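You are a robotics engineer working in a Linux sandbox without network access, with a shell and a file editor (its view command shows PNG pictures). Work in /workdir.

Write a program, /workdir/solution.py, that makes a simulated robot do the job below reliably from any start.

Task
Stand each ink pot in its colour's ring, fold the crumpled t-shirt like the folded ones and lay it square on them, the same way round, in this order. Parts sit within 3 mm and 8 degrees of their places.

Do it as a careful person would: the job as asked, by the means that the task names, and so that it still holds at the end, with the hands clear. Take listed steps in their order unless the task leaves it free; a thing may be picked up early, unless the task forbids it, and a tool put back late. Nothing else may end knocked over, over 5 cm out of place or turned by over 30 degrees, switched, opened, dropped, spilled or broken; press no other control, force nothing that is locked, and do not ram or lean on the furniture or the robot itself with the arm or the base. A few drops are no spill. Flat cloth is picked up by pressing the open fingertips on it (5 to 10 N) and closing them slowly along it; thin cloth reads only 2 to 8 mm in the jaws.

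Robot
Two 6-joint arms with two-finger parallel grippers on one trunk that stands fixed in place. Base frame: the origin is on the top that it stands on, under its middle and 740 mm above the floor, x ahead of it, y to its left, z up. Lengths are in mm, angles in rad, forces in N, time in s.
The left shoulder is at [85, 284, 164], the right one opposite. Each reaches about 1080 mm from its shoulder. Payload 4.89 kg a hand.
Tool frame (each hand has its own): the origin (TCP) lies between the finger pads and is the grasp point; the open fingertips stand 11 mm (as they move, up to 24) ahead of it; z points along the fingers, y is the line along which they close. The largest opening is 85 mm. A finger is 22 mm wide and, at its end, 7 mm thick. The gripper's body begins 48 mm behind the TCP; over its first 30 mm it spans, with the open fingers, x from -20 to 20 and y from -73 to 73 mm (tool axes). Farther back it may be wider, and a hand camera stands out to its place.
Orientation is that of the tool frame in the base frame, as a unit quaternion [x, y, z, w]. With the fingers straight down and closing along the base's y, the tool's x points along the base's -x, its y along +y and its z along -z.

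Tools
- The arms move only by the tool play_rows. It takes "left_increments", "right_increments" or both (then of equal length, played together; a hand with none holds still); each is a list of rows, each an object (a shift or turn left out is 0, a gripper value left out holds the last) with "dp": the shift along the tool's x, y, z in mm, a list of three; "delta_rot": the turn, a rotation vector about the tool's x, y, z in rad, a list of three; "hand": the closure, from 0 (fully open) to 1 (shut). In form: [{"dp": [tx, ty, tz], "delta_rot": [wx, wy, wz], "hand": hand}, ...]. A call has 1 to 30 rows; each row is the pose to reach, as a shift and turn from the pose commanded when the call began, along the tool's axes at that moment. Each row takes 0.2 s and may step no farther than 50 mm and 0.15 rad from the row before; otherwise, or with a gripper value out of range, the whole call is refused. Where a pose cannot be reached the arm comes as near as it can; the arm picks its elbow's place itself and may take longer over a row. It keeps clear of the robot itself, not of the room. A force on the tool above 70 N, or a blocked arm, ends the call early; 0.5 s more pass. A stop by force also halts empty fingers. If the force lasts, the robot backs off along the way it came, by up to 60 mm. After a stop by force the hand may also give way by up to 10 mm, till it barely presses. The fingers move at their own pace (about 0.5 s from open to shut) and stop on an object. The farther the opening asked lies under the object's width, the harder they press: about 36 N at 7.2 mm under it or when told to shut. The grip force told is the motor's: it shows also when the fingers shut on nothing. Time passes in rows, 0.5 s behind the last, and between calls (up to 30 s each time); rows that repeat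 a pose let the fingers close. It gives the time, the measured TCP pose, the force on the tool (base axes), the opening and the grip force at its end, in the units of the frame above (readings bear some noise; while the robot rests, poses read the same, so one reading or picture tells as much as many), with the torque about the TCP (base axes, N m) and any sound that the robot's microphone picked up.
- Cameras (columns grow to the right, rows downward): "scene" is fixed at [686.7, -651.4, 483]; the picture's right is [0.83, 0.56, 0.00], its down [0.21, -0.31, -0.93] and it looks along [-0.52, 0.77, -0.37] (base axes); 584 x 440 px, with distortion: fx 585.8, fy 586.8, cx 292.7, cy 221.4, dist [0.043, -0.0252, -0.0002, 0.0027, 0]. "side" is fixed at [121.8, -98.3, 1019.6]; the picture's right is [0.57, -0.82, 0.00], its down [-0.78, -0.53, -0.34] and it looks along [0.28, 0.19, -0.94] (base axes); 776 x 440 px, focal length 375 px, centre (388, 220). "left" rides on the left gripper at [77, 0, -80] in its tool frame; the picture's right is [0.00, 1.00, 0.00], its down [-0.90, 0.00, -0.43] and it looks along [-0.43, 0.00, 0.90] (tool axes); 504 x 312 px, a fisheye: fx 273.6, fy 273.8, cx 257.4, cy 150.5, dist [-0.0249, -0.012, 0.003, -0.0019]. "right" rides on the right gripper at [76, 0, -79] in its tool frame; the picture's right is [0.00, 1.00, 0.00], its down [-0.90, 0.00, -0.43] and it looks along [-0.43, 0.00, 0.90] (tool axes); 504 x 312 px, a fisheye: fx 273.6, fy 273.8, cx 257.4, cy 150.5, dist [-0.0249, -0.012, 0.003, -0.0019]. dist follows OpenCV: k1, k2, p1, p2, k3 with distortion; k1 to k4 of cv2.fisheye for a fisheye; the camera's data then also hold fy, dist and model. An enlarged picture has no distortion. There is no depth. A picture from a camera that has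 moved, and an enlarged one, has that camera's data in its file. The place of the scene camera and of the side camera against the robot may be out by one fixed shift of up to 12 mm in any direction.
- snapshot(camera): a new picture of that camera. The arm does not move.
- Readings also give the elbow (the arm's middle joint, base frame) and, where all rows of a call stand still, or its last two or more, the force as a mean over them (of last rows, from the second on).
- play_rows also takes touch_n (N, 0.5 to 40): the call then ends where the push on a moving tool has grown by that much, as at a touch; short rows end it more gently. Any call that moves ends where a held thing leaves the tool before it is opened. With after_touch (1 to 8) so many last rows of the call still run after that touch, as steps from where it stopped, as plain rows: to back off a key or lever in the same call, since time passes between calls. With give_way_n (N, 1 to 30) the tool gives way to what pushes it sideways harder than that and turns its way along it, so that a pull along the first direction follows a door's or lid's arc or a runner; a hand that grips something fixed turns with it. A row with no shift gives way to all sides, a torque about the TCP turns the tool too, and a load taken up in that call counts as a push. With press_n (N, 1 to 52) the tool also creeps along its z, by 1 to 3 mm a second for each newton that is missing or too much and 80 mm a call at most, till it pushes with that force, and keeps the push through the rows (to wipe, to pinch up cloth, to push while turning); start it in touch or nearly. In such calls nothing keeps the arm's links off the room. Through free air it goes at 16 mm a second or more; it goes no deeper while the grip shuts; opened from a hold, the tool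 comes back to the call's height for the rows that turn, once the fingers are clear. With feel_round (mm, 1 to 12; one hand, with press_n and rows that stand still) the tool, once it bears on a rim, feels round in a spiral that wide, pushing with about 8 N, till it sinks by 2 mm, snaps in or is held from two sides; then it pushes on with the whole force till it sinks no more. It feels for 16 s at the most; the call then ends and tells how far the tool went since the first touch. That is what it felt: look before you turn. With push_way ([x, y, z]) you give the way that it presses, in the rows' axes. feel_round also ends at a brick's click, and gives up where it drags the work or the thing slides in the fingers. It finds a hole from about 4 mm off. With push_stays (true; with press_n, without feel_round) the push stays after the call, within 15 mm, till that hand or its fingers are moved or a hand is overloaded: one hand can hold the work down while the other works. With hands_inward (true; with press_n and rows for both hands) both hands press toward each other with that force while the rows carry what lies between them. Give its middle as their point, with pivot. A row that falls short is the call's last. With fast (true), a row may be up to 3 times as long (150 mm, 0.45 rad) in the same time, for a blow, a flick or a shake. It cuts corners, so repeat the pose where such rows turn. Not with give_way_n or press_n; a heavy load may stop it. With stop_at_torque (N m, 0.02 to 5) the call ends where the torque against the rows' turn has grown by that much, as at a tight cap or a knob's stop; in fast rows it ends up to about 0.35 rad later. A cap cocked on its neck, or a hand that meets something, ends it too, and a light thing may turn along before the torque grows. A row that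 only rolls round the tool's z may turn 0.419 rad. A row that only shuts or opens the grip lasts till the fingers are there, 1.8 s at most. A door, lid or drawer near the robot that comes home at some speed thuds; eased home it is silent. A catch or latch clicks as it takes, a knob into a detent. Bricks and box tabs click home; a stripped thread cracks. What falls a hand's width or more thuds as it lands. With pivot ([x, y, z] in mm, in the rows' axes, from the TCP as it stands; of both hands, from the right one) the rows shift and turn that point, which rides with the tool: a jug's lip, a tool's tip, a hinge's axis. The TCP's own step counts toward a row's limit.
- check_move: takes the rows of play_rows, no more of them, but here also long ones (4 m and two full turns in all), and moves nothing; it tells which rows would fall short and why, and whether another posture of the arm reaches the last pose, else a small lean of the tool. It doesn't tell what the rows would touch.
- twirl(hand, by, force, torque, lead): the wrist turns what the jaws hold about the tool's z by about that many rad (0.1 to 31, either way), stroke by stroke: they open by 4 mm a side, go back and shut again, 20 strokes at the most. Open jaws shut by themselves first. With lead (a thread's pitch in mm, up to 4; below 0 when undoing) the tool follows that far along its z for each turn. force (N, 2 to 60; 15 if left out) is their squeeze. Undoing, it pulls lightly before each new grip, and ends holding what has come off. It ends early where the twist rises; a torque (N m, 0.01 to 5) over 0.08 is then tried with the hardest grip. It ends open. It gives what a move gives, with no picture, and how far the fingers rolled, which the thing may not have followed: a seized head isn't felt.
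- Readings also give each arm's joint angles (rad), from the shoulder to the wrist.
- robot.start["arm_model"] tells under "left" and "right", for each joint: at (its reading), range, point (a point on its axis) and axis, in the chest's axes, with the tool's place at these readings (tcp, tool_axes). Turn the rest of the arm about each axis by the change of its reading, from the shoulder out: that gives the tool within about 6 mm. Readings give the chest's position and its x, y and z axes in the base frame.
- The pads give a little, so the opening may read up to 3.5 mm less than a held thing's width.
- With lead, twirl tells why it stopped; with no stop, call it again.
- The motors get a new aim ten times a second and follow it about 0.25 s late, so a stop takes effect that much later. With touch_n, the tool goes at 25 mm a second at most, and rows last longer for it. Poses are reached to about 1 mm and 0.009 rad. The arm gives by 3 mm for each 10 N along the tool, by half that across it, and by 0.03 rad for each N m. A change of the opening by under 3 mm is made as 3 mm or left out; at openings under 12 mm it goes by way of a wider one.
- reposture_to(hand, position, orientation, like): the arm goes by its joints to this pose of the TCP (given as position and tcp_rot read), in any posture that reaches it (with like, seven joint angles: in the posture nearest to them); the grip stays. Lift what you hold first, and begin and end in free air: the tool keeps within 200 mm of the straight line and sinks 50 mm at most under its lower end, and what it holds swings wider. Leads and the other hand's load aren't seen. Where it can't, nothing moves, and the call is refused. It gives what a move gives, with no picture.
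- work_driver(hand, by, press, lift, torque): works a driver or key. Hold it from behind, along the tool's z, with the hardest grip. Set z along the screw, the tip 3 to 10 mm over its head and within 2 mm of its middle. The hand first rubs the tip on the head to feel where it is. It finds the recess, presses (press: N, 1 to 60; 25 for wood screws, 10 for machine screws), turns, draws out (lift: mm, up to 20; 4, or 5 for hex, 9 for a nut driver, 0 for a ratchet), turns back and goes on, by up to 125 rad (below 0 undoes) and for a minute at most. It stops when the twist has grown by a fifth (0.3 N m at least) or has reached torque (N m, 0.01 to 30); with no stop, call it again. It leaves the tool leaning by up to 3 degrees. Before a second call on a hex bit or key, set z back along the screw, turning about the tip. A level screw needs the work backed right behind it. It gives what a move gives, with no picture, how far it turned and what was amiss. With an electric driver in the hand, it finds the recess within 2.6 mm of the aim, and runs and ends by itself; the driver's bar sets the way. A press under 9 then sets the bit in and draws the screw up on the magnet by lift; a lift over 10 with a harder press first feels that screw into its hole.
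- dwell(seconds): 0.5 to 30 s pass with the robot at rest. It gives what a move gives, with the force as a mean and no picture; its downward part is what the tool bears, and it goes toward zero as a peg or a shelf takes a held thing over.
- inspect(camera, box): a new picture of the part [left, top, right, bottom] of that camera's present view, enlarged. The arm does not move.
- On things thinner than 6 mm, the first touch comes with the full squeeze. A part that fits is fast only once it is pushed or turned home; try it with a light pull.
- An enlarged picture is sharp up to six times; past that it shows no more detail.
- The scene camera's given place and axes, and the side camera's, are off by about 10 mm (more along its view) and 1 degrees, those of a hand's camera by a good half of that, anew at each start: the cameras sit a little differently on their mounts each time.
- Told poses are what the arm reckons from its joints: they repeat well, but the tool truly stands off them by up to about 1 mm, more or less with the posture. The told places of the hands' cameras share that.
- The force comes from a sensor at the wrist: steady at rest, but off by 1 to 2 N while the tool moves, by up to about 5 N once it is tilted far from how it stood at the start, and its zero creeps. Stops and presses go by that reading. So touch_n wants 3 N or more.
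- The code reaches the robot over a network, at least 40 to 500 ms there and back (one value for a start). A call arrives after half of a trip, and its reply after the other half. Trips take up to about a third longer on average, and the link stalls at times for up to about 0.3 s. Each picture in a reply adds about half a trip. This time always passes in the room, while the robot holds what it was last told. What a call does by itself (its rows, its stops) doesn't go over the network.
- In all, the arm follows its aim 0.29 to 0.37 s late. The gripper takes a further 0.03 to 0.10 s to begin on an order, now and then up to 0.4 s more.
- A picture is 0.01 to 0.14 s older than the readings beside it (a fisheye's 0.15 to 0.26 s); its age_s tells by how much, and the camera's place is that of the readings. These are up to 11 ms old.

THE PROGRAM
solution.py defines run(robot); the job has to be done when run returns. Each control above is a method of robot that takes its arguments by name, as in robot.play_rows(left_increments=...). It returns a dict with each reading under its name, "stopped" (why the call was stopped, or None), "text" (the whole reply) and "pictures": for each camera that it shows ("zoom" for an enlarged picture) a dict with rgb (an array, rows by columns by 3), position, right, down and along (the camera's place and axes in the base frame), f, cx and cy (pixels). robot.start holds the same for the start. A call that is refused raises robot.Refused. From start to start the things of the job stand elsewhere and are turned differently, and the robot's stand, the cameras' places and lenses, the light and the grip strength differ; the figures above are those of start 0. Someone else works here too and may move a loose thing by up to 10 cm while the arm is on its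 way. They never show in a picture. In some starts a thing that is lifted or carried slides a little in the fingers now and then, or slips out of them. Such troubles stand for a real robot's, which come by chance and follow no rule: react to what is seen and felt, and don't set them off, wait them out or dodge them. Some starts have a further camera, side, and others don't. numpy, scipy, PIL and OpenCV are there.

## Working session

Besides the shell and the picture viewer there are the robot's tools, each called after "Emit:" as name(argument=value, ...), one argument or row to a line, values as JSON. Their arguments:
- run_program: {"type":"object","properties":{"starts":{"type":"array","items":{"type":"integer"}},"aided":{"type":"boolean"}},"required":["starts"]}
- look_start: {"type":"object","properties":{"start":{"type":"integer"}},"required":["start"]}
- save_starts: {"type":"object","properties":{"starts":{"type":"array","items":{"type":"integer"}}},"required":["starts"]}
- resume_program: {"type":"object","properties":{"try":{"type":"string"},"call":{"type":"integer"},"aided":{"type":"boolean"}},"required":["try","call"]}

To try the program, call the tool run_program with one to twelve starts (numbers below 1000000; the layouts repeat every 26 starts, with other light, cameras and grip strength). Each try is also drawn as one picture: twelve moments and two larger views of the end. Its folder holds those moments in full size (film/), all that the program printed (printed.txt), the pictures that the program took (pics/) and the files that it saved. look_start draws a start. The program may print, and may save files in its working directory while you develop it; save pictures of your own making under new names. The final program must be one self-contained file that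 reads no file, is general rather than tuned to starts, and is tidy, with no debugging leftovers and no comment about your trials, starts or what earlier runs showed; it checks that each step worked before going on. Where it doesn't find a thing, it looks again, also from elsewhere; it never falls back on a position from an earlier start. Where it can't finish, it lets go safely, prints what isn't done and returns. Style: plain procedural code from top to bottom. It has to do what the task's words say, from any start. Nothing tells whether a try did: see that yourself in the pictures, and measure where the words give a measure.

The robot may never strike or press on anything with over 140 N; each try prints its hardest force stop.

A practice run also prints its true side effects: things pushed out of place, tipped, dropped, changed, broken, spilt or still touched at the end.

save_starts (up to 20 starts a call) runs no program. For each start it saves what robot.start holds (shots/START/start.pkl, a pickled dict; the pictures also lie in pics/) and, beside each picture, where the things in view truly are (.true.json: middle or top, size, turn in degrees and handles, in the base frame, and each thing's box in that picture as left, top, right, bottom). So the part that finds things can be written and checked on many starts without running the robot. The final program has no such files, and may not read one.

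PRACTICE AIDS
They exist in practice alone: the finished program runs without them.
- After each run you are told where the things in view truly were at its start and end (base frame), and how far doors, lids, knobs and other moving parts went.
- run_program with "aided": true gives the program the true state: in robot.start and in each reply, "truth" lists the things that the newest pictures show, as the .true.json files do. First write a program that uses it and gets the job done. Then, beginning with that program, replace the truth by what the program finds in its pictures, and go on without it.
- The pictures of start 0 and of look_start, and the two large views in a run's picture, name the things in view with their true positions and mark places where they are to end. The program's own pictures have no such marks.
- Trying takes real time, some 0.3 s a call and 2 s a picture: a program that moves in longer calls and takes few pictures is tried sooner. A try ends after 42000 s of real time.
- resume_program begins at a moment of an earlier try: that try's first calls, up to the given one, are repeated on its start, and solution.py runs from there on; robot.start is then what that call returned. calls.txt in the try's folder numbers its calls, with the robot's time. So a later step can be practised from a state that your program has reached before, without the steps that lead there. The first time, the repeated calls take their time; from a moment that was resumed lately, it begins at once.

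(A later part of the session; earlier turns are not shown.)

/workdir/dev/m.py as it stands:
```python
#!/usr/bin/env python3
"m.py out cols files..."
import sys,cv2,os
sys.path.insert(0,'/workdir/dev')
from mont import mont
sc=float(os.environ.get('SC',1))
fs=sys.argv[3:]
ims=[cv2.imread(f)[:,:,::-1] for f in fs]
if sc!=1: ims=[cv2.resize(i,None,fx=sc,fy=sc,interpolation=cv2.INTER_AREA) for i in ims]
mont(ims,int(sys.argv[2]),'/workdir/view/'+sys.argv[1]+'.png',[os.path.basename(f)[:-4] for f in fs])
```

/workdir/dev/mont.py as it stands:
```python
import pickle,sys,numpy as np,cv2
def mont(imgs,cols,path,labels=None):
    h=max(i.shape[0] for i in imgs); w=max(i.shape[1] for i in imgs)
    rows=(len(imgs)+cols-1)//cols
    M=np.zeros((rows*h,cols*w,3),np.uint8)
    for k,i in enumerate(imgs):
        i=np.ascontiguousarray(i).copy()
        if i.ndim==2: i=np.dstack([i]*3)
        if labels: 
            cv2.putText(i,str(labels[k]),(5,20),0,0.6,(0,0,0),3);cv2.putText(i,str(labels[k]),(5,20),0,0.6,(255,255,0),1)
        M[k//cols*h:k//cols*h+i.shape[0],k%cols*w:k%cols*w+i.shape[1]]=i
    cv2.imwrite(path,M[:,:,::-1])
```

```bash
cd /workdir && cat src/60_cloth.py; sed -n 1,225p src/25_plan.py
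```

```text
# ---------------------------------------------------------------- seeing cloth

PIXEL = 1.5                          # mm, in the views from above that outlines are taken from


def cloth_patch(pictures, middle, z, keep_off=()):
    """The patch of cloth about `middle`, put together from these pictures: its points, its outline (anticlockwise),
    how vivid it is at each point, and the share of the outline that was in plain view. None if there is no cloth."""
    offsets = np.arange(-340, 340, PIXEL)
    grid = place(frame(middle, 0), offsets[:, None], offsets[None])[..., :2]
    free = np.all([on_table(grid) > -5] + [outside(grid, F, half) > 6 for F, half in keep_off], axis=0)
    cloth, known, vivid = np.zeros(free.shape, bool), np.zeros(free.shape, bool), np.zeros(free.shape)
    for picture in pictures:
        rgb, seen = plan_view(picture, frame(middle, 0), offsets, offsets, z)
        new = ndimage.binary_erosion(seen, iterations=3) & ~known
        cloth[new] = cloth_mask(rgb, seen & free, PIXEL)[new]
        vivid[new] = np.linalg.norm(tints(rgb)[0] - [0.04, -0.07], axis=2)[new]
        known |= new
    labels, count = ndimage.label(ndimage.binary_fill_holes(cloth))
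    if not count:
        return None
    mask = labels == 1 + np.argmax(ndimage.sum(np.exp(-(offsets[:, None] ** 2 + offsets ** 2) / 150 ** 2), labels, range(1, count + 1)))
    j, i = max(cv2.findContours(mask.astype(np.uint8), cv2.RETR_EXTERNAL, cv2.CHAIN_APPROX_NONE)[0], key=len)[:, 0].T
    outline = grid[i, j]
    turning = cv2.contourArea(outline.astype(np.float32), True)
    return {'points': grid[mask], 'outline': outline[::1 if turning > 0 else -1], 'vivid': vivid[mask],
            'plain': ndimage.binary_erosion(known, iterations=3)[i, j].mean(), 'area': mask.sum() * PIXEL ** 2}


def find_sleeves(outline):
    """The sleeves are the lobes at both ends of the longest stretch of outline without a notch, which is the shoulder line.
    Returns a pinch (x, y, closing) on the left and on the right one, as seen from the shoulders; or None."""
    hull = np.sort(cv2.convexHull(outline.astype(np.float32), returnPoints=False)[:, 0])
    notches = []
    for a, b in zip(hull, np.r_[hull[1:], hull[0] + len(outline)]):
        stretch = outline[np.arange(a, b + 1) % len(outline)]
        depths = local(frame(stretch[0], heading(stretch[-1] - stretch[0])), stretch)[:, 1]
        if depths.max() > 20:
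            notches.append((a, b))
    if len(notches) < 2:
        return None
    before, after = max(zip(notches, notches[1:] + notches[:1]), key=lambda pair: (pair[1][0] - pair[0][1]) % len(outline))
    shoulders = np.roll(outline, -before[1], 0)[:(after[0] - before[1]) % len(outline) + 1]
    pinches = []
    for line, inward in ((shoulders, 90), (shoulders[::-1], -90)):
        # The pinch goes across the sleeve's upper edge, a little short of the corner of the cuff.
        near = line[:np.argmax(np.linalg.norm(line - line[0], axis=1) > 90) + 1]
        corner = np.argmax(near @ direction(heading(near[-1] - near[len(near) // 2]) - 1.45 * inward))
        upper = line[corner:][np.linalg.norm(line[corner:] - line[corner], axis=1) < 42]
        across = heading(upper[-1] - upper[0]) + inward
        pinches.append(np.r_[upper.mean(0) + 15 * direction(across), across])
    return pinches


def find_pile(patch):
    """The pile's frame, with u toward the collar, and its half sides."""
    middle, sides, angle = cv2.minAreaRect(patch['outline'].astype(np.float32))
    F, half = frame(middle, angle + 90 * (sides[1] > sides[0])), np.array([max(sides), min(sides)]) / 2
    q = local(F, patch['points'])
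    # The neck is scooped out of the collar end, and the print lies toward the other.
    scoops = [(side * q[abs(abs(q[:, 1]) - 55) < 15, 0]).max() - (side * q[abs(q[:, 1]) < 15, 0]).max() for side in (1, -1)]
    printed = (patch['vivid'] > 0.35) & (abs(q) < half - 20).all(1)
    votes = (scoops[0] - scoops[1]) / 8 - (q[printed, 0].mean() / 25 if printed.sum() > 100 else 0)
    log('pile', F, 2 * half, 'scoops', scoops, 'votes x10', 10 * votes)  # DEV
    return frame(F, F[2] + 180 * (votes < 0)), half


def print_area(patch):
    """How much of the print on the shirt's front shows, in square mm."""
    return (patch['vivid'] > 0.35).sum() * PIXEL ** 2


def look_at_cloth(middle, axis, radius, z=4., keep_off=None):
    """Look down on the cloth within `radius` of a place, from further sides while part of its outline is hidden. Returns its patch."""
    height, lead = max(2.15 * radius, 380), 8
    views = [(*viewpoint(hand, middle, axis + turn, height, lead), hand) for hand in HANDS for turn in (0, 90, 180, 270)]
    views = [(cost + 12 * (hand != 'left') + abs(wrap(heading(-view[1][:, 0]) - outward(hand, middle))) / 15, view, hand) for cost, view, hand in views]
    pictures, patch = [], None
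    for cost, view, hand in sorted(views, key=lambda option: option[0])[:3]:
        if cost > 130 or patch is not None and patch['plain'] > 0.97:
            break
        travel_alone(hand, view, opening=OPENING)
        lens = STATE['robot'].start['pictures'][hand]
        column, row, half = lens['cx'], lens['cy'] - lens['f'] * np.radians(lead), 1.1 * lens['f'] * np.arctan(radius / height)
        box = np.clip([column - half, row - half, column + half, row + half], 0, lens['rgb'].shape[1::-1] * 2)
        pictures.append(take(hand, None if pictures else [int(edge) for edge in box]))
        patch = cloth_patch(pictures, middle, z, [block[:2] for block in STATE['blocks']] if keep_off is None else keep_off)
        log('look', hand, cost, patch and (patch['area'] / 100, 100 * patch['plain'])); true_shirt(); dev_outline(pictures[0], patch, z)  # DEV
    if patch is None:
        raise GiveUp('the cloth is not to be seen')
    return patch


def extent(q, axis, at_, band=3.):
    """The least and greatest coordinate along `axis` of the points whose other coordinate is near `at_`."""
    off = abs(q[:, 1 - axis] - at_)
    near = q[off <= max(band, off.min()), axis]
    return np.array([near.min(), near.max()])


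def edge_at(q, axis, end, stations):
    """Where the low (0) or high (1) edge along `axis` lies, over these stations of the other coordinate."""
    return float(np.median([extent(q, axis, station)[end] for station in stations]))


def hem_corners(patch, F):
    """The left and the right corner of the hem, which lies toward low u."""
    q = local(F, patch['outline'])
    corners = [q[np.argmax(side * q[:, 1] - 1.2 * q[:, 0])] for side in (1, -1)]
    q = local(F, patch['points'])
    # A corner may be rounded or tucked in: go by the edges that meet in it.
    return [place(F, edge_at(q, 0, 0, v - side * np.arange(8, 26, 4)), edge_at(q, 1, (side + 1) // 2, u + np.arange(8, 26, 4)))[:2]
            for side, (u, v) in zip((1, -1), corners)]


def collar_tips(q):
    """The two points, left and right of the neck, at which the shirt reaches farthest along u."""
    halves = [q[side * q[:, 1] >= min(10, (side * q[:, 1]).max())] for side in (1, -1)]
    return np.array([half[half[:, 0] > half[:, 0].max() - 5].mean(0) + [2, 0] for half in halves])


def shirt_frame(patch, F, edges=(0, 1)):
    """The frame of a shirt that lies at full length, roughly as F: u toward the collar, the origin between its tips.
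    edges: which of the right (0) and left (1) edge to go by. Also returns the u of the hem."""
    for _ in range(2):
        q = local(F, patch['points'])
        hem, tips = edge_at(q, 0, 0, np.arange(-60, 61, 20)), collar_tips(q)
        collar = tips.mean(0)
        stations = hem + np.arange(40, 221, 20)
        middles = [extent(q, 1, u)[list(edges)].mean() for u in stations]
        trust = (len(edges) == 2) * (0.1 + 2 * (80 < tips[0, 1] - tips[1, 1] < 150))
        slope, offset = np.polyfit(np.r_[stations, collar[0]], middles + [collar[1]], 1, w=[1] * len(stations) + [trust])
        F = frame(place(F, collar[0], offset + slope * collar[0] if trust else collar[1]), F[2] + np.degrees(np.arctan(slope)))
    log('frame', F, 'hem', hem - collar[0], 'tips', tips, 'edges', [extent(q, 1, u) for u in collar[0] - np.array([40, 100, 200, 300, 390])])  # DEV
    return F, hem - collar[0]


def side_holds(patch, F, side, line):
    """Where to take one side of the spread shirt: at the hem and at the sleeve, each as u and the edge's distance from the middle."""
    q = local(F, patch['points']) * [1, side]
    flap = q[q[:, 1] > min(line + 10, q[:, 1].max() - 10)]
    sleeve = flap[flap[:, 0] >= min(-200, flap[:, 0].max())]
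    stations = flap[:, 0].min() + 20, sleeve[np.argmax(sleeve @ [0.3, 1]), 0] - 18
    return [(u, extent(q, 1, u, 7)[1]) for u in stations]


def has_moved(hand, patch, spot):
    """Whether the cloth about this spot now lies otherwise than its patch says, as the hand's camera sees it from close by."""
    offsets = np.arange(-90, 90, PIXEL)
    rgb, seen = plan_view(take(hand), frame(spot, 0), offsets, offsets, 5.)
    cells = np.round((patch['points'] - spot[:2] + 90) / PIXEL).astype(int)
    was = np.zeros(seen.shape, bool)
    was[tuple(cells[((cells >= 0) & (cells < len(offsets))).all(1)].T)] = True
    grid = place(frame(spot, 0), offsets[:, None], offsets[None])
    seen &= np.all([on_table(grid) > 0] + [outside(grid, F, half) > top for F, half, top in STATE['blocks']], axis=0)
    near = ndimage.binary_erosion(seen, iterations=4) & (np.hypot(offsets[:, None], offsets) < 60)
    differs = opened(near & (cloth_mask(rgb, seen, PIXEL) != closed(was, 1)), 9 / PIXEL)
    log('   moved?', differs.sum() * PIXEL ** 2, 'of', near.sum() * PIXEL ** 2)  # DEV
    return differs.sum() > 0.2 * near.sum()


# ---------------------------------------------------------------- paths that leave room

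ROOM = 32.                           # mm of clearance that counts as ample
TIGHT = 2.                           # and the least that will do


def tilt_to(z):
    """The shortest turn from fingers-down to fingers along z."""
    return spin(np.cross(-UP, z), np.degrees(np.arccos(np.clip(-z[2], -1, 1))))


def swing_of(hand, wrist):
    """Heading of the arm's plane, and the wrist's bearing and distance from the arm's foot."""
    bearing, radius = outward(hand, wrist), max(distance(wrist, FOOT[hand]), WRIST_SIDE + 1)
    return bearing + (1 if hand == 'left' else -1) * np.degrees(np.arcsin(WRIST_SIDE / radius)), bearing, radius


def arc(hand, a, b, bulge):
    """Closely spaced poses from a to b that go round the arm's foot, `bulge` mm wider halfway, and never wind the wrist through its stop."""
    ends = []
    for p, R in (a, b):
        swing, bearing, radius = swing_of(hand, p - TOOL * R[:, 2])
        ends.append(np.r_[bearing, radius, p[2], wrap(heading(-(tilt_to(R[:, 2]).T @ R)[:, 0]) - swing), R[:, 2]])
    poses = []
    for t in np.linspace(0, 1, 17)[1:-1]:
        bearing, radius, z, twist, *along = ends[0] + t * (ends[1] - ends[0])
        wrist, along = at(FOOT[hand][:2] + (radius + bulge * np.sin(np.pi * t)) * direction(bearing), 0), unit(along)
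        poses.append((at(wrist + TOOL * along, z), tilt_to(along) @ down(swing_of(hand, wrist)[0] + twist)))
    return poses + [b]


def spaced(poses, count=None):
    """Rows along a chain of poses, as few as the row limits allow or `count` of them."""
    cost = [max(np.linalg.norm(b[0] - a[0]) / 47, angle_between(a[1], b[1]) / 0.14, 1e-6) for a, b in zip(poses, poses[1:])]
    marks = np.r_[0, np.cumsum(cost)]
    rows = []
    for mark in np.linspace(0, marks[-1], (count or int(np.ceil(marks[-1]))) + 1)[1:]:
        k = min(np.searchsorted(marks, mark, 'right'), len(cost)) - 1
        rows.append(between(poses[k], poses[k + 1], (mark - marks[k]) / cost[k]))
    return rows


def chain_to(hand, start, goal, floor, bulge):
    """Poses from start to goal: straight up to `floor`, across, and straight down."""
    up, over = [(at(p, max(p[2], floor)), R) for p, R in (start, goal)]
    return [start, up] + arc(hand, up, over, bulge) + [goal]


def rest_pose(hand):
    """Out of the way, on the arm's own side."""
    rests = [(at(FOOT[hand][:2] + 480 * direction(bearing), 260), down(bearing)) for bearing in np.arange(40, -40, -10) * (1 if hand == 'left' else -1)]
    return rests[np.argmax(np.minimum(arm_room(hand, *zip(*rests))[1], 2 * ROOM))]


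def room_alone(hand, p, R):
    """The arm's least room at each pose while the other arm rests."""
    balls, room = arm_room(hand, p, R)
    return np.minimum(room, gap_between(balls, arm_balls(other_hand(hand), *rest_pose(other_hand(hand)))[0]))


def orders_of_travel(goals, floor):
    """Ways to reach the goals, the plainest first. Each is a list of stages: the goals of that stage, and the height to keep."""
    for height in (floor, floor + 120):
        yield [(goals, height)]
        for first in HANDS if len(goals) == 2 else ():
            yield [({hand: goals[hand]}, height) for hand in (first, other_hand(first))]
    for height in (floor, floor + 150):
        for first in HANDS:
            second = other_hand(first)
            yield [({hand: goal}, height) for hand, goal in ((first, rest_pose(first)), (second, goals.get(second)), (first, goals.get(first))) if goal]
        yield [({hand: rest_pose(hand) for hand in HANDS}, height), (goals, height)]


def parted(poses, gap):
    """Poses of both hands, each moved by `gap` away from the other."""
    away = at(unit(unit((poses['left'][0] - poses['right'][0])[:2]) + [0, 1]), 0)
    return {hand: (poses[hand][0] + side * gap * away, poses[hand][1]) for hand, side in zip(HANDS, (1, -1))}


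def ways_of_travel(goals, floor):
    """The orders of travel, then the same with wider arcs, and with the hands parting first or closing in at last."""
    for bulge in (0, 80, -60):
        yield from ((bulge, stages) for stages in orders_of_travel(goals, floor))
    for before, after in ((0, 60), (60, 0), (60, 60), (0, 120), (120, 0)) if len(goals) == 2 else ():
        first = [(parted({hand: pose(hand) for hand in HANDS}, before), floor)] * bool(before)
        yield from ((0, first + stages + [(goals, 0)] * bool(after)) for stages in orders_of_travel(parted(goals, after), floor))


def plan_travel(goals, floor, wanted):
    best = -1e9, None
    for bulge, stages in ways_of_travel(goals, floor):
        where, paths = {hand: pose(hand) for hand in HANDS}, {hand: [] for hand in HANDS}
        for targets, height in stages:
            chains = {hand: chain_to(hand, where[hand], goal, height, bulge) for hand, goal in targets.items()}
            count = max(len(spaced(chain)) for chain in chains.values())
            for hand in HANDS:
                paths[hand] += spaced(chains[hand], count) if hand in chains else [where[hand]] * count
            where.update(targets)
        paths = {hand: paths[hand] for hand in HANDS if any(hand in targets for targets, _ in stages)}
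        room = room_along(paths)
        if room > best[0] + 3:
            best = room, paths
        if room >= min(wanted, room_along({hand: path[:1] + path[-1:] for hand, path in paths.items()}) - 3):
            break
    log('   travel room', best[0]); best[0] < 5 and why_room(best[1])  # DEV
    if best[0] < min(TIGHT, room_along({hand: [pose(hand)] for hand in goals}) - 5):
        raise GiveUp('the arms have no room to get where they have to')
    return best[1]


def travel(goals, floor=120., openings=None):
    """Bring the hands to their goals (hand -> pose) through free air. Returns None, or why the call was stopped."""
    for attempt in range(3):
        paths = plan_travel(goals, floor + 40 * attempt, ROOM * (1 + attempt))
        count = len(next(iter(paths.values())))
        late = {hand: [None] * min(2, count - 1) + [gap] * count for hand, gap in (openings or {}).items()}
        why = play(paths, late)
        if why is None or STATE['reading']['stopped']:
            return why
        if attempt == 1:
            play(plan_travel({hand: rest_pose(hand) for hand in HANDS}, floor, ROOM))
    raise GiveUp('the arms cannot get where they have to')


def travel_alone(hand, goal, floor=120., opening=None):
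    """One hand goes to its goal while the other makes way."""
    return travel({hand: goal, other_hand(hand): rest_pose(other_hand(hand))}, floor, None if opening is None else {hand: opening})


def tip_pose(tip, R):
    """The pose at which the lowest edge of the shut fingertips is as high as `tip`, and their middle is over it."""
    return np.asarray(tip, float) - TIP * R[..., 2] + UP * 11 * abs(R[..., 2, :1]), R


TILTS = np.array([(pitch, roll) for roll in (0, 15, -15, 30, -30, 45, -45) for pitch in (0, 10, -10, 20, -20, 32, -32, 45, -45, 58, -58)])
TILTED = np.array([down(0, *tilt) for tilt in TILTS])


def crowding(room):
    return np.maximum(ROOM - room, 0) ** 2 / 4


def leanings(hand, track, turn, keep):
    """For each waypoint the likeliest tilts of this hand: their costs, numbers, positions, rotations and arm balls."""
    frames = []
    for n, (x, y, z, closing) in enumerate(track):
        # On the table both fingertips must touch, and near it an opening finger must not dig in.
        count = 9 if n == 0 else 55 if n == len(track) - 1 or z < 20 else len(TILTS)
        p, R = tip_pose([x, y, z], spin(UP, closing + turn) @ TILTED[:count])
        balls, room = arm_room(hand, p, R)
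        if n in (0, len(track) - 1):
            room = np.minimum(room, arm_room(hand, p + 80 * UP, R)[1] + 10)       # the hand comes and goes from above
        cost = np.hypot(*TILTS[:count].T) ** 2 / (50 if n == 0 else 150 if n == len(track) - 1 else 600) + crowding(room)
        cost += 2 * abs(abs(turn) - 90) * (n == 0)
        best = np.argsort(cost)[:keep]
        if room.max() < TIGHT - 5:
            return None
        frames.append((cost[best], best, p[best], R[best], balls[best, SHOULDER_BALLS:]))
    return frames


def least_cost(frames):
    return sum(frame_[0][0] for frame_ in frames)


def ways_to_follow(hand, track, keep):
    """The leanings for either way round of the hand; where both are cramped, also for pinches that are a little askew."""
    ways = []
    for turns in ((90, -90), (70, 110, -70, -110)):
        if min(map(least_cost, ways), default=1e9) > 70:
            ways += filter(None, (leanings(hand, track, turn, keep) for turn in turns))
    return sorted(ways, key=least_cost)[:3]


def lean_together(first, second):
    """The smoothest run of tilts for both hands that keeps the arms apart: its cost, and each hand's poses."""
    totals = []
    for n, (a, b) in enumerate(zip(first, second)):
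        total = a[0][:, None] + b[0][None] + crowding(gap_between(a[4][:, None], b[4][None]))
        if n:
            total = total + ((totals[-1][:, None] + change(first, n)[:, :, None]).min(0)[:, :, None] + change(second, n)).min(1)
        totals.append(total)
    picks = [np.unravel_index(totals[-1].argmin(), totals[-1].shape)]
    for n in range(len(totals) - 1, 0, -1):
        before = totals[n - 1] + change(first, n)[:, picks[0][0], None] + change(second, n)[None, :, picks[0][1]]
        picks.insert(0, np.unravel_index(before.argmin(), before.shape))
    return totals[-1].min(), [[(f[2][pick[k]], f[3][pick[k]]) for f, pick in zip(frames, picks)] for k, frames in enumerate((first, second))]


def change(frames, n):
    """Cost of going from each tilt at the waypoint before n to each tilt at n."""
    length = np.linalg.norm(frames[n][2].mean(0) - frames[n - 1][2].mean(0))
    return ((TILTS[frames[n - 1][1]][:, None] - TILTS[frames[n][1]][None]) ** 2).sum(2) / (30 + length)


def crossed(spots):
    """Whether the arms would have to reach across each other, which they cannot do from apart."""
    return all(side * wrap(outward(hand, spots[hand]) - outward(hand, spots[other_hand(hand)])) < 0 for hand, side in zip(HANDS, (1, -1)))


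def room_of(plan):
    return room_along(rows_through(plan, {hand: poses[0] for hand, poses in plan.items()}, 30))


def plan_grips(tracks, keep=24, limit=1e9):
    """Which hand follows which of two tracks, and how it leans on the way. A track's waypoints are x, y, z of the fingertips and the
    heading along which the fingers close; the first is where they pinch. Returns a cost and hand -> poses, or None."""
    best = limit, None
    for hands in (HANDS, HANDS[::-1]):
        if any(crossed({hand: track[n] for hand, track in zip(hands, tracks)}) for n in (0, -1)):
            continue
        options = []
        for hand, track in zip(hands, tracks):
            options.append(ways_to_follow(hand, track, keep) if all(options) else [])
        for first in options[0]:
            for second in options[1]:
                if least_cost(first + second) < best[0]:
                    cost, poses = lean_together(first, second)
                    plan = dict(zip(hands, poses))
                    cost += 2 * crowding(room_of(plan)) if cost < best[0] else 0
                    if cost < best[0]:
                        best = cost, plan
    return best
```

```bash
cd /workdir && export OMP_NUM_THREADS=1; R=runs/032_start34/my; Q=runs/030_start23/my; SC=0.75 python3 dev/m.py a 3 $R/043_flat.png $R/046_side.png $R/048_side.png $R/051_half.png $Q/048_packet.png $Q/050_end.png
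```

```text
(no output)
```

View /workdir/view/a.png

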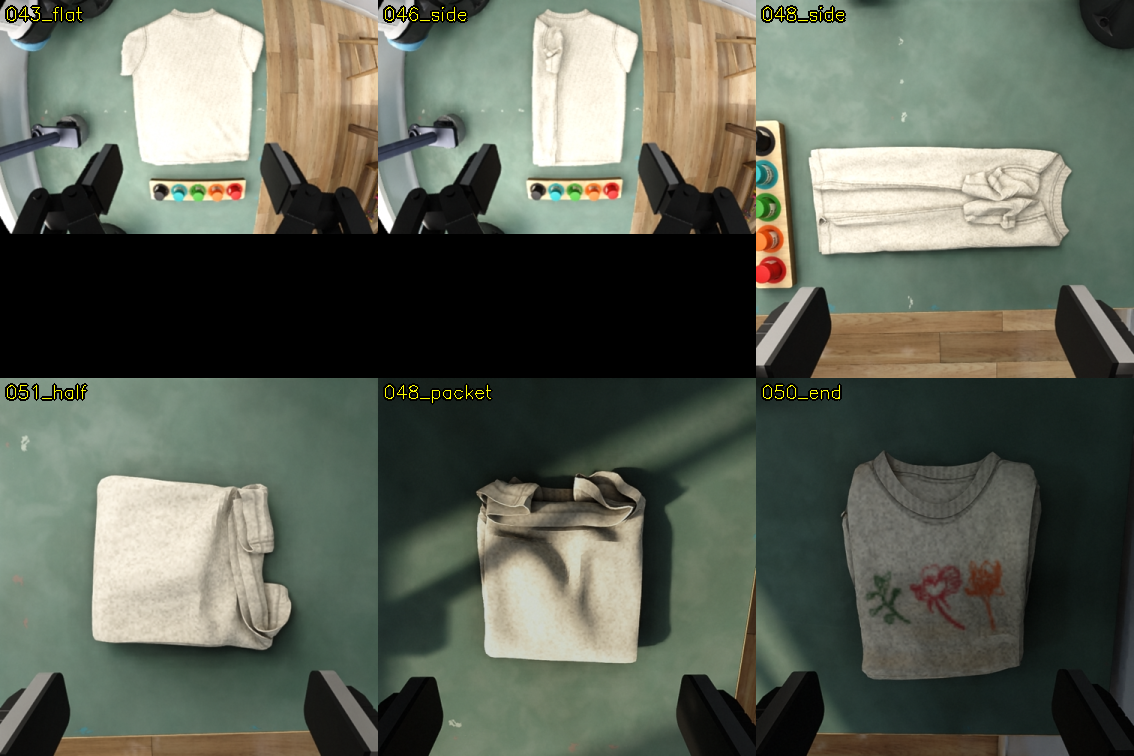

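```bash
cd /workdir && export OMP_NUM_THREADS=1; R=runs/032_start31/my; Q=runs/032_start35/my; SC=0.78 python3 dev/m.py a 3 $R/003_rackr.png $R/004_rackr.png $R/007_rackl.png $Q/005_rackr.png $Q/009_pot.png $Q/010_pot.png; cat src/30_see.py
```

```text
# ---------------------------------------------------------------- pictures

def project(picture, points):
    """Pixels (column, row) at which these points show."""
    d = np.asarray(points, float) - picture['position']
    x, y, z = d @ picture['right'], d @ picture['down'], d @ picture['along']
    if picture.get('model') == 'fisheye':
        k, r = picture['dist'], np.hypot(x, y) + 1e-9
        t = np.minimum(np.arctan2(r, z), 1.35)
        scale = t * (1 + k[0] * t ** 2 + k[1] * t ** 4 + k[2] * t ** 6 + k[3] * t ** 8) / r
    else:
        scale = 1 / np.maximum(z, 1.)
    return np.stack([picture['cx'] + picture['f'] * x * scale, picture['cy'] + picture.get('fy', picture['f']) * y * scale], -1)


def rays(picture, pixels):
    pixels = np.asarray(pixels, float)
    x = (pixels[..., 0] - picture['cx']) / picture['f']
    y = (pixels[..., 1] - picture['cy']) / picture.get('fy', picture['f'])
    z = np.ones_like(x)
    if picture.get('model') == 'fisheye':
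        k, r = picture['dist'], np.hypot(x, y) + 1e-9
        t = r
        for _ in range(8):
            t = r / (1 + k[0] * t ** 2 + k[1] * t ** 4 + k[2] * t ** 6 + k[3] * t ** 8)
        x, y, z = x * np.sin(t) / r, y * np.sin(t) / r, np.cos(t)
    d = x[..., None] * picture['right'] + y[..., None] * picture['down'] + z[..., None] * picture['along']
    return d / np.linalg.norm(d, axis=-1, keepdims=True)


def on_plane(picture, pixels, z):
    d = rays(picture, pixels)
    return picture['position'] + d * (z - picture['position'][2]) / np.minimum(d[..., 2:], -1e-3)


def mounted(picture, mount):
    """The picture with its camera where it truly sits: `mount` is its shift (mm) and turn (degrees) in the tool's axes."""
    R, told = picture['tool'][1], picture['told']
    turn = R @ Rotation.from_rotvec(np.radians(mount[3:])).as_matrix() @ R.T
    return dict(picture, position=told[0] + R @ mount[:3], right=turn @ told[1], down=turn @ told[2], along=turn @ told[3])


def take(hand, box=None):
    """A picture of that hand's camera (enlarged, with a box), with a mask of what the robot leaves clear in it."""
    robot = STATE['robot']
    reply = robot.snapshot(camera=hand) if box is None else robot.inspect(camera=hand, box=box)
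    STATE['reading'] = {**STATE['reading'], **reply}
    picture = reply['pictures'][hand if box is None else 'zoom']
    told = [np.array(picture[key], float) for key in ('position', 'right', 'down', 'along')]
    picture = mounted(dict(picture, told=told, tool=pose(hand), hand=hand), STATE['mount'][hand])
    picture['clear'] = finger_mask(picture, width(hand)) & arm_mask(picture)
    note_picture(picture, reply)  # DEV
    return picture


def arm_mask(picture):
    height, breadth = picture['rgb'].shape[:2]
    d = rays(picture, np.dstack(np.meshgrid(np.arange(1, breadth, 3), np.arange(1, height, 3))))
    balls = np.vstack([TRUNK_BALLS + [0, 0, 0, 15]] + [arm_balls(hand, *pose(hand))[0][0, :16 if hand == picture['hand'] else None] for hand in HANDS])
    toward = balls[:, :3] - picture['position']
    hidden = (d @ toward.T > np.sqrt(np.maximum((toward ** 2).sum(1) - (balls[:, 3] + 10) ** 2, 0))).any(2)
    return cv2.resize((~hidden).astype(np.uint8), (breadth, height), interpolation=cv2.INTER_NEAREST)


def finger_mask(picture, opening):
    p, R = picture['tool']
    half, tip = opening / 2, TIP - 13 * (opening / OPENING) ** 2
    clear = np.ones(picture['rgb'].shape[:2], np.uint8)
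    for side in (1, -1):
        corners = [(x, side * y, z) for x in (-14, 14) for y, z in ((half - 3, tip + 3), (half + 13, tip + 3), (half + 26, -28), (half - 3, -28))]
        links = [(x, side * y, z) for x in (-22, 22) for y, z in ((half + 30, tip - 38), (half - 5, tip - 42), (0, -55), (0, -85), (80, -85))]
        for part in (corners, links):
            pixels = np.clip(project(picture, p + np.array(part) @ R.T), -5000, 5000)
            cv2.fillConvexPoly(clear, cv2.convexHull(pixels.astype(np.int32)), 0)
    return clear


def viewpoint(hand, target, yaw, height, lead=0.):
    """A pose whose camera sees `target` from this far, from as straight above as the arm allows, and what it costs.
    The picture's lower edge is toward `yaw`; the target shows `lead` degrees above its middle."""
    slants = np.array([0, 10, -10, 20, -20, 30, 40, 50, 60])
    sights = np.array([at(np.sin(slant) * direction(outward(hand, target)), -np.cos(slant)) for slant in np.radians(slants)])
    R = np.array([tilt_to(sight) for sight in sights]) @ down(yaw, lead - 25.5)
    p = at(target, 0) - height * sights - R @ [77., 0., -80.]
    cost = abs(slants) + crowding(room_alone(hand, p, R) - 10)
    return cost.min(), (p[cost.argmin()], R[cost.argmin()])


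def plan_view(picture, F, us, vs, z):
    """The picture laid onto the level z (rows along u, columns along v), and where it holds anything."""
    pixels = project(picture, place(F, us[:, None], vs[None], z)).astype(np.float32)
    rgb = cv2.remap(picture['rgb'], pixels[..., 0], pixels[..., 1], cv2.INTER_LINEAR).astype(np.float32)
    return rgb, cv2.remap(picture['clear'], pixels[..., 0], pixels[..., 1], cv2.INTER_NEAREST) > 0


def tints(rgb, blur=1.):
    """Log ratios of red and of blue to green, and the log brightness."""
    logs = np.log(cv2.GaussianBlur(np.asarray(rgb, np.float32), (0, 0), blur) + 6)
    return np.dstack([logs[..., 0] - logs[..., 1], logs[..., 2] - logs[..., 1]]), logs.mean(2)


def commonest(tint):
    counts, a, b = np.histogram2d(tint[:, 0], tint[:, 1], 100, [[-1, 1], [-1, 1]])
    i, j = np.unravel_index(ndimage.gaussian_filter(counts, 1.5).argmax(), counts.shape)
    return np.array([a[i], b[j]]) + 0.01


def disc(radius):
    return cv2.getStructuringElement(cv2.MORPH_ELLIPSE, (2 * int(radius) + 1,) * 2)


def opened(mask, radius):
    return cv2.morphologyEx(mask.astype(np.uint8), cv2.MORPH_OPEN, disc(radius)) > 0


def closed(mask, radius):
    return cv2.morphologyEx(mask.astype(np.uint8), cv2.MORPH_CLOSE, disc(radius)) > 0


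def bare_mask(tint, seen):
    """Where the green top shows."""
    green = -tint.mean(2)
    likely = seen & (tint[..., 0] < 0.05) & (green > 0.06)
    usual = np.median(green[likely]) if likely.any() else 1.
    return seen & (tint[..., 0] < 0.08) & (green > usual / 2) & (green < usual + 0.16)


def cloth_mask(rgb, seen, step):
    """Pale cloth on the green top; doubtful pixels go to the side that no sharp edge parts them from. step: mm a pixel."""
    tint, light = tints(rgb, max(1.5 / step, 0.6))
    green = seen & (tint[..., 0] < -0.12) & (light > 3)
    if not green.any():
        return green
    table, floor = commonest(tint[green]), np.median(light[green])
    pale = seen & (np.linalg.norm(tint - table, axis=2) > 0.14) & (np.abs(tint - [0.04, -0.07]).max(2) < 0.16) & (light > floor - 0.1)
    if not pale.any():
        return pale
    cloth = np.median(tint[pale], 0)
    along = (tint - table) @ (cloth - table) / np.sum((cloth - table) ** 2)
    apart = np.linalg.norm(tint - cloth, axis=2)
    marks = np.zeros(seen.shape, np.int32)
    marks[opened((along < 0.4) & (np.linalg.norm(tint - table, axis=2) < apart), 4 / step) | opened(apart > 0.25, 11 / step)
          | opened(light < floor - 0.7, 5 / step) | ~seen] = 1
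    marks[opened(seen & (along > 0.85) & (apart < 0.12) & (light > floor - 0.25), 4 / step)] = 2
    flooded = cv2.watershed((255 * np.sqrt(cv2.GaussianBlur(rgb, (0, 0), max(1 / step, 0.5)) / 255)).astype(np.uint8), marks)
    mask = (flooded == 2) | ((flooded < 0) & (along > 0.6) & seen)
    return opened(ndimage.binary_fill_holes(closed(mask, 3 / step)), 4 / step)


def fit_round(picture, guess, circles, reach):
    """Where an upright round thing stands, from the colour steps along its outline. circles: (radius, z) of its top rim and,
    for a cylinder, of its foot. Looks within `reach` of the guess. Returns the place and the share of the outline that agrees."""
    top, step = circles[0][1], 0.5
    offsets = np.arange(-60 - reach, 60 + reach, step)
    rgb, seen = plan_view(picture, frame(guess, 0), offsets, offsets, top)
    image = np.sqrt(cv2.GaussianBlur(rgb, (0, 0), 1.2))
    normals = direction(np.arange(0, 360, 6))
    eye = picture['position']

    def outline(middle):
        rims = np.array([eye[:2] + (middle + radius * normals - eye[:2]) * (eye[2] - top) / (eye[2] - z) for radius, z in circles])
        return rims[(rims * normals).sum(2).argmax(0), np.arange(len(normals))]

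    def steps(points, apart):
        cells = [((points + side * apart * normals - guess[:2] - offsets[0]) / step).astype(np.float32) for side in (1, -1)]
        a, b = [cv2.remap(image, c[..., 1], c[..., 0], cv2.INTER_LINEAR) for c in cells]
        return np.linalg.norm(a - b, axis=-1) * np.minimum(*[cv2.remap(seen.astype(np.uint8), c[..., 1], c[..., 0], cv2.INTER_NEAREST) for c in cells])

    shifts = place(BASE, *np.meshgrid(*[np.arange(-reach, reach + 0.1, 1.)] * 2))[..., :2].reshape(-1, 2)
    middle = guess[:2] + shifts[np.minimum(steps(outline(guess[:2]) + shifts[:, None], 2.3), 4.).mean(1).argmax()]
    out = np.arange(-3, 3.01, 0.25)
    for _ in range(3):
        profile = steps(outline(middle) + out[:, None, None] * normals, 1.)
        peak = np.maximum(profile - 0.7 * profile.max(0), 0) + 1e-9
        edge, weight = out @ peak / peak.sum(0), np.clip(profile.max(0) - 0.4, 0, 1)
        fit = optimize.least_squares(lambda q: np.r_[weight * (normals @ q[:2] + q[2] - edge), 0.3 * q], np.zeros(3), loss='cauchy', f_scale=0.4).x
        middle = middle + fit[:2]
    log('   round', middle, 'grow', fit[2] * 10, 'share', 100 * np.mean((abs(edge - fit[2]) < 1) & (weight > 0.3)))  # DEV
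    return middle, np.mean((abs(edge - fit[2]) < 1) & (weight > 0.3))
```

View /workdir/view/a.png

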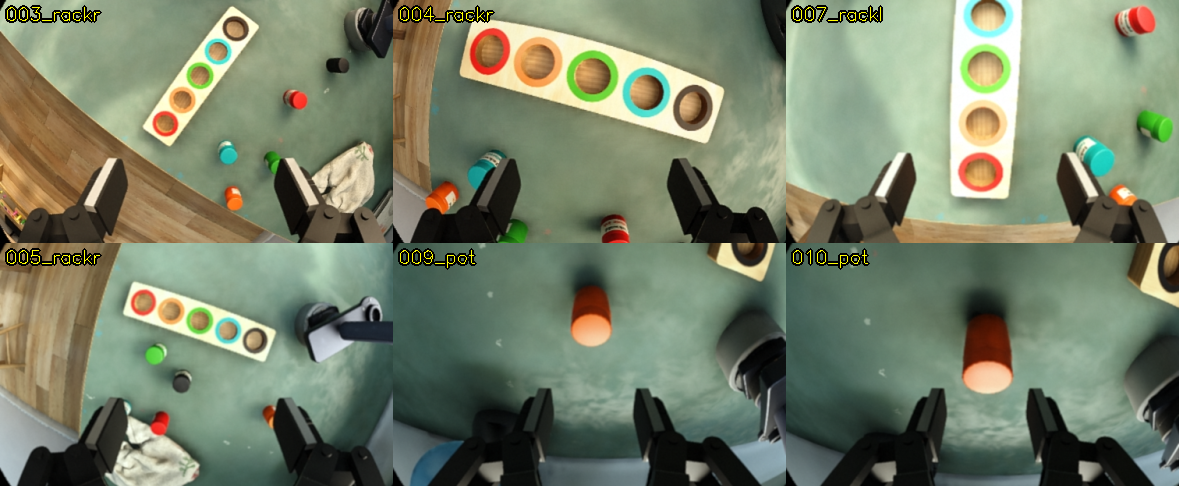

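```bash
cd /workdir && grep -n -A14 "^ring" runs/032_start34/log.txt | grep -v "round\|pic my\|travel\|^--\|pot" | cut -c1-200 | sed 's/stopped in row/STOP/; s/(right hand): the force.*//; s/(left hand): the force.*//' | head -70
```

```text
90:ring 3 [430.7, -175.4] expected [430.9, -175.1] colour off x10 0.2
91-  #26 t=56.3 real=182 rows=10 {'touch_n': 6} r:[429, -177, 61] e=22 F=[0.3, 0.0, 0.1] [0.03, 0.01, 0.03] w=31.9 STOP 10 
92-  #27 t=57.7 real=189 rows=3  r:[429, -177, 61] e=3 F=[-0.6, -0.3, 5.2]  w=31.9  
93-   bears [0.0, -0.2, 6.8] [-30.0, 180.0, 10.0] at [-26.5, -3.2]
94-  #28 t=59.1 real=194 rows=3 {'touch_n': 6} r:[429, -178, 61] e=22 F=[0.3, -0.5, -0.7] [0.04, 0.04, 0.01] w=31.9 STOP 2 
95-  #29 t=60.5 real=200 rows=3  r:[429, -178, 61] e=3 F=[-1.8, -0.5, 4.5]  w=31.9  
96-   bears [-1.2, -0.4, 6.1] [-50.0, 110.0, -40.0] at [-9.8, -5.4]
97-  #30 t=62.0 real=207 rows=3 {'touch_n': 6} r:[431, -177, 59] e=20 F=[0.5, 0.0, -1.5] [-0.01, 0.11, 0.03] w=31.9 STOP 2 
98-  #31 t=63.4 real=214 rows=3  r:[431, -177, 56] e=1 F=[0.4, -0.1, -1.8]  w=31.9  
99-   bears [1.0, 0.0, -0.2] [20.0, 150.0, 0.0] at [960.0, -100.0]
100-  #32 t=64.8 real=221 rows=3 {'touch_n': 6} r:[432, -177, 58] e=19 F=[0.6, -0.6, -0.9] [0.08, 0.1, 0.0] w=31.9 STOP 3 
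101-  #33 t=66.2 real=228 rows=3  r:[432, -177, 56] e=1 F=[0.5, -0.6, -1.1]  w=31.9  
102-   bears [1.1, -0.5, 0.5] [70.0, 140.0, -20.0] at [-372.4, 182.0]
103-  #34 t=67.6 real=233 rows=3 {'touch_n': 6} r:[432, -178, 59] e=20 F=[-0.5, -0.5, -1.2] [0.07, -0.05, 0.0] w=31.9 STOP 2 
104-  #35 t=69.0 real=240 rows=3  r:[433, -178, 57] e=1 F=[0.5, -0.2, -1.6]  w=31.9  
132:ring 3 [432.7, -177.7] expected [430.7, -175.4] colour off x10 0.4
133-  #51 t=96.2 real=354 rows=8 {'touch_n': 6} r:[433, -178, 47] e=8 F=[0.0, -0.2, 0.1] [0.02, 0.02, 0.02] w=31.9 STOP 8 
134-  #52 t=97.8 real=359 rows=3  r:[432, -178, 125] e=1 F=[0.1, -0.2, -0.4]  w=48.3  
137-  #53 t=102.4 real=373 rows=18  l:[303, -36, 126] e=1 F=[0.0, 0.3, 0.3]  w=48.3 r:[428, -728, 261] e=1 F=[0.4, -0.1, -0.7]  w=48.3  
141-  #55 t=104.3 real=381 rows=4  l:[306, -36, 82] e=1 F=[-0.6, -0.1, 0.4]  w=48.3  
144-  #57 t=105.6 real=386 rows=1  l:[307, -36, 125] e=0 F=[-0.7, -0.9, 0.3]  w=48.3  
146-  #58 t=110.9 real=402 rows=18  l:[477, 660, 261] e=1 F=[0.4, -0.8, 0.7]  w=48.3 r:[422, -145, 306] e=2 F=[0.5, -0.3, -0.6]  w=85.1  
165:ring 0 [272.2, -175.8] expected [270.7, -178.2] colour off x10 0.0
166-  #68 t=130.7 real=478 rows=8 {'touch_n': 6} l:[274, -176, 60] e=21 F=[0.0, -1.4, 0.2] [0.2, 0.14, 0.01] w=31.5 STOP 8 
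167-  #69 t=132.1 real=484 rows=3  l:[274, -176, 60] e=2 F=[-2.1, -1.5, 4.9]  w=31.5  
168-   bears [-2.7, -1.5, 5.1] [140.0, 130.0, -30.0] at [-3.3, 39.8]
169-  #70 t=133.6 real=491 rows=3 {'touch_n': 6} l:[276, -177, 61] e=22 F=[0.1, -0.6, 1.0] [0.02, -0.06, 0.0] w=31.5 STOP 2 
170-  #71 t=134.9 real=498 rows=3  l:[276, -177, 61] e=3 F=[-0.5, 0.4, 5.2]  w=31.5  
171-   bears [-1.1, 0.4, 5.4] [110.0, -140.0, -10.0] at [34.5, 17.3]
172-  #72 t=136.4 real=504 rows=3 {'touch_n': 6} l:[273, -177, 59] e=20 F=[-0.3, 0.2, 0.8] [0.17, -0.01, 0.0] w=31.5 STOP 2 
173-  #73 t=137.8 real=509 rows=3  l:[273, -177, 57] e=1 F=[-0.6, -0.9, 0.1]  w=31.5  
174-   bears [-1.2, -0.9, 0.3] [220.0, -100.0, 0.0] at [501.3, 859.3]
175-  #74 t=139.2 real=516 rows=3 {'touch_n': 6} l:[273, -179, 60] e=21 F=[0.0, 0.9, 0.4] [0.11, 0.07, 0.0] w=31.5 STOP 3 
176-  #75 t=140.6 real=522 rows=3  l:[273, -179, 60] e=3 F=[-0.8, 2.0, 4.7]  w=31.5  
177-   bears [-1.4, 2.0, 4.9] [110.0, -120.0, -10.0] at [36.5, 5.3]
178-  #76 t=142.1 real=529 rows=3 {'touch_n': 6} l:[272, -179, 60] e=21 F=[0.8, 0.1, 0.2] [0.08, -0.01, 0.01] w=31.5 STOP 3 
179-  #77 t=143.5 real=535 rows=3  l:[272, -179, 60] e=2 F=[1.4, 2.9, 4.9]  w=31.5  
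207:ring 0 [271.9, -177.4] expected [272.2, -175.8] colour off x10 0.0
208-  #93 t=172.1 real=647 rows=8 {'touch_n': 6} l:[273, -178, 48] e=9 F=[0.2, -0.6, 1.9] [0.1, -0.01, 0.01] w=31.5 STOP 8 
209-  #94 t=173.7 real=653 rows=3  l:[272, -178, 125] e=0 F=[-0.1, -0.2, 0.3]  w=48.3  
212-  #95 t=180.0 real=669 rows=22  l:[479, 659, 261] e=3 F=[0.0, -0.9, 0.8]  w=48.3 r:[509, -17, 126] e=1 F=[0.8, -0.2, -0.6]  w=48.3  
216-  #97 t=181.9 real=676 rows=4  r:[509, -17, 82] e=0 F=[1.4, 1.0, 0.5]  w=48.3  
220-  #99 t=184.7 real=684 rows=4 {'touch_n': 6} r:[509, -17, 42] e=0 F=[0.9, -0.2, -0.6] [0.02, 0.11, 0.01] w=48.3  
221-  #100 t=186.6 real=691 rows=1  r:[509, -17, 42] e=0 F=[0.6, 0.4, -0.3]  w=31.5  
226:ring 1 [324.1, -178.1] expected [325.9, -177.2] colour off x10 0.1
227-  #103 t=193.9 real=719 rows=8 {'touch_n': 6} r:[325, -178, 47] e=8 F=[0.5, -0.5, 0.1] [0.03, 0.13, 0.0] w=31.5 STOP 8 
228-  #104 t=195.5 real=723 rows=3  r:[324, -178, 125] e=1 F=[1.1, 0.9, -0.6]  w=48.3  
231-  #105 t=198.1 real=731 rows=3  l:[475, 661, 260] e=1 F=[0.2, -1.1, 0.2]  w=48.3 r:[417, -94, 124] e=1 F=[1.1, 0.3, -0.1]  w=48.3  
235-  #107 t=199.9 real=738 rows=4  r:[417, -95, 82] e=0 F=[0.9, 0.3, 0.2]  w=48.3  
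239-  #109 t=202.8 real=747 rows=4 {'touch_n': 6} r:[417, -95, 42] e=0 F=[0.6, 0.7, -0.4] [-0.1, 0.07, 0.01] w=48.3  
240-  #110 t=204.2 real=752 rows=1  r:[417, -95, 42] e=0 F=[0.4, 0.3, -0.3]  w=31.5  
245:ring 2 [378.7, -179.2] expected [378.1, -178.0] colour off x10 0.2
246-  #113 t=210.4 real=786 rows=8 {'touch_n': 6} r:[378, -178, 59] e=20 F=[1.1, 0.5, -0.6] [-0.08, 0.15, 0.0] w=31.5 STOP 8 
247-  #114 t=211.8 real=794 rows=3  r:[378, -178, 56] e=0 F=[1.2, 0.2, -0.9]  w=31.5  
248-   bears [0.3, -0.4, 0.0] [60.0, 40.0, 0.0] at [-inf, inf]
249-  #115 t=213.1 real=803 rows=3 {'touch_n': 6} r:[380, -178, 59] e=20 F=[0.9, 0.2, -0.7] [-0.06, 0.14, 0.02] w=31.5 STOP 2 
250-  #116 t=214.6 real=811 rows=3  r:[380, -178, 57] e=1 F=[0.9, -0.1, -0.9]  w=31.5  
251-   bears [0.0, -0.7, 0.0] [10.0, 100.0, -10.0] at [-inf, inf]
252-  #117 t=215.9 real=820 rows=3 {'touch_n': 6} r:[380, -178, 60] e=21 F=[0.5, 0.5, -0.1] [-0.07, 0.24, 0.01] w=31.5 STOP 2 
253-  #118 t=217.3 real=829 rows=3  r:[380, -178, 59] e=2 F=[-2.1, 0.2, 4.7]  w=31.5  
254-   bears [-3.0, -0.4, 5.6] [-80.0, 40.0, -10.0] at [15.4, -11.3]
255-  #119 t=219.3 real=841 rows=3 {'touch_n': 6} r:[380, -178, 47] e=8 F=[0.7, 0.2, 0.4] [-0.04, 0.13, 0.01] w=31.5 STOP 3 
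256-  #120 t=220.9 real=849 rows=3  r:[380, -178, 125] e=0 F=[1.0, 0.5, -0.5]  w=48.3  
259-  #121 t=222.7 real=857 rows=4  l:[475, 660, 260] e=1 F=[-0.2, -0.1, 0.0]  w=48.3 r:[406, -15, 125] e=1 F=[1.1, -0.3, -1.0]  w=48.3  
273:ring 4 [487.0, -178.4] expected [486.7, -178.8] colour off x10 0.5
274-  #129 t=235.9 real=928 rows=8 {'touch_n': 6} r:[487, -178, 47] e=8 F=[1.0, 0.2, 0.6] [-0.03, 0.13, 0.01] w=31.9 STOP 8 
275-  #130 t=237.5 real=936 rows=3  r:[487, -178, 125] e=0 F=[1.2, 0.3, -0.1]  w=48.3  
277-  #131 t=239.5 real=945 rows=6  l:[475, 660, 260] e=0 F=[0.4, 0.0, 0.0]  w=48.3 r:[430, 21, 261] e=0 F=[0.8, -0.5, -1.6]  w=85.1  
279-  in ring? 99.6
280-  in ring? 100.0
```

```bash
cd /workdir && grep -B4 -A5 "bears" runs/032_start29/log.txt | cut -c1-200;  grep -c bears runs/032_start31/log.txt; grep "^ring" runs/032_start31/log.txt | head -8; grep -A1 "^ring" runs/032_start31/log.txt | grep touch | cut -c1-150 | head
```

```text
   round [219.5, -324.8] grow -0.8 share 100.0
ring 4 [219.5, -324.8] expected [219.6, -325.6] colour off x10 0.0
  #65 t=128.5 real=472 rows=11 {'touch_n': 6} r:[219, -325, 59] e=20 F=[-0.6, 0.0, 0.0] [0.03, -0.11, -0.06] w=31.5 stopped in row 11 (right hand): the force on the tool changed by as much as was  
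  #66 t=129.9 real=479 rows=3  r:[220, -326, 57] e=0 F=[-0.3, 0.2, -0.1]  w=31.5  
   bears [0.3, -0.1, -0.1] [10.0, 40.0, 10.0] at [526.0, -142.0]
  #67 t=131.7 real=488 rows=3 {'touch_n': 6} r:[220, -325, 46] e=7 F=[-0.5, 0.0, 0.3] [0.04, -0.13, -0.03] w=31.5 stopped in row 3 (right hand): the force on the tool changed by as much as was a 
  #68 t=133.3 real=493 rows=3  r:[220, -325, 125] e=1 F=[-0.6, -0.1, 0.3]  w=48.8  
   travel room 60.7
  #69 t=135.5 real=499 rows=7  l:[540, 420, 260] e=0 F=[0.1, 0.1, 0.0]  w=85.1 r:[382, -524, 260] e=2 F=[-0.5, 0.3, 0.0]  w=85.1  
  pic my/024_check call 70
0
ring 3 [273.3, -225.3] expected [273.7, -225.2] colour off x10 0.2
ring 0 [435.2, -225.1] expected [435.3, -225.5] colour off x10 0.3
ring 2 [327.2, -225.4] expected [327.2, -225.0] colour off x10 0.1
ring 1 [381.7, -225.3] expected [381.2, -225.4] colour off x10 10.0
ring 1 [381.7, -225.1] expected [380.2, -224.9] colour off x10 10.0
ring 1 [381.3, -225.2] expected [381.1, -225.6] colour off x10 10.0
ring 1 [381.2, -225.1] expected [381.3, -225.6] colour off x10 10.0
ring 1 [381.2, -225.1] expected [381.0, -225.6] colour off x10 10.0
  #31 t=52.7 real=177 rows=9 {'touch_n': 6} r:[274, -225, 48] e=9 F=[-0.9, -0.7, 1.1] [0.1, -0.18, 0.0] w=31.7 stopped in row 9 (right hand): the forc
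  #41 t=69.6 real=245 rows=8 {'touch_n': 6} r:[436, -225, 47] e=8 F=[-0.6, -0.1, 1.9] [-0.04, -0.1, 0.02] w=31.7 stopped in row 8 (right hand): the fo
  #51 t=86.6 real=313 rows=8 {'touch_n': 6} r:[328, -225, 47] e=8 F=[-0.2, -0.3, 1.3] [0.04, -0.11, 0.01] w=32.0 stopped in row 8 (right hand): the fo
```

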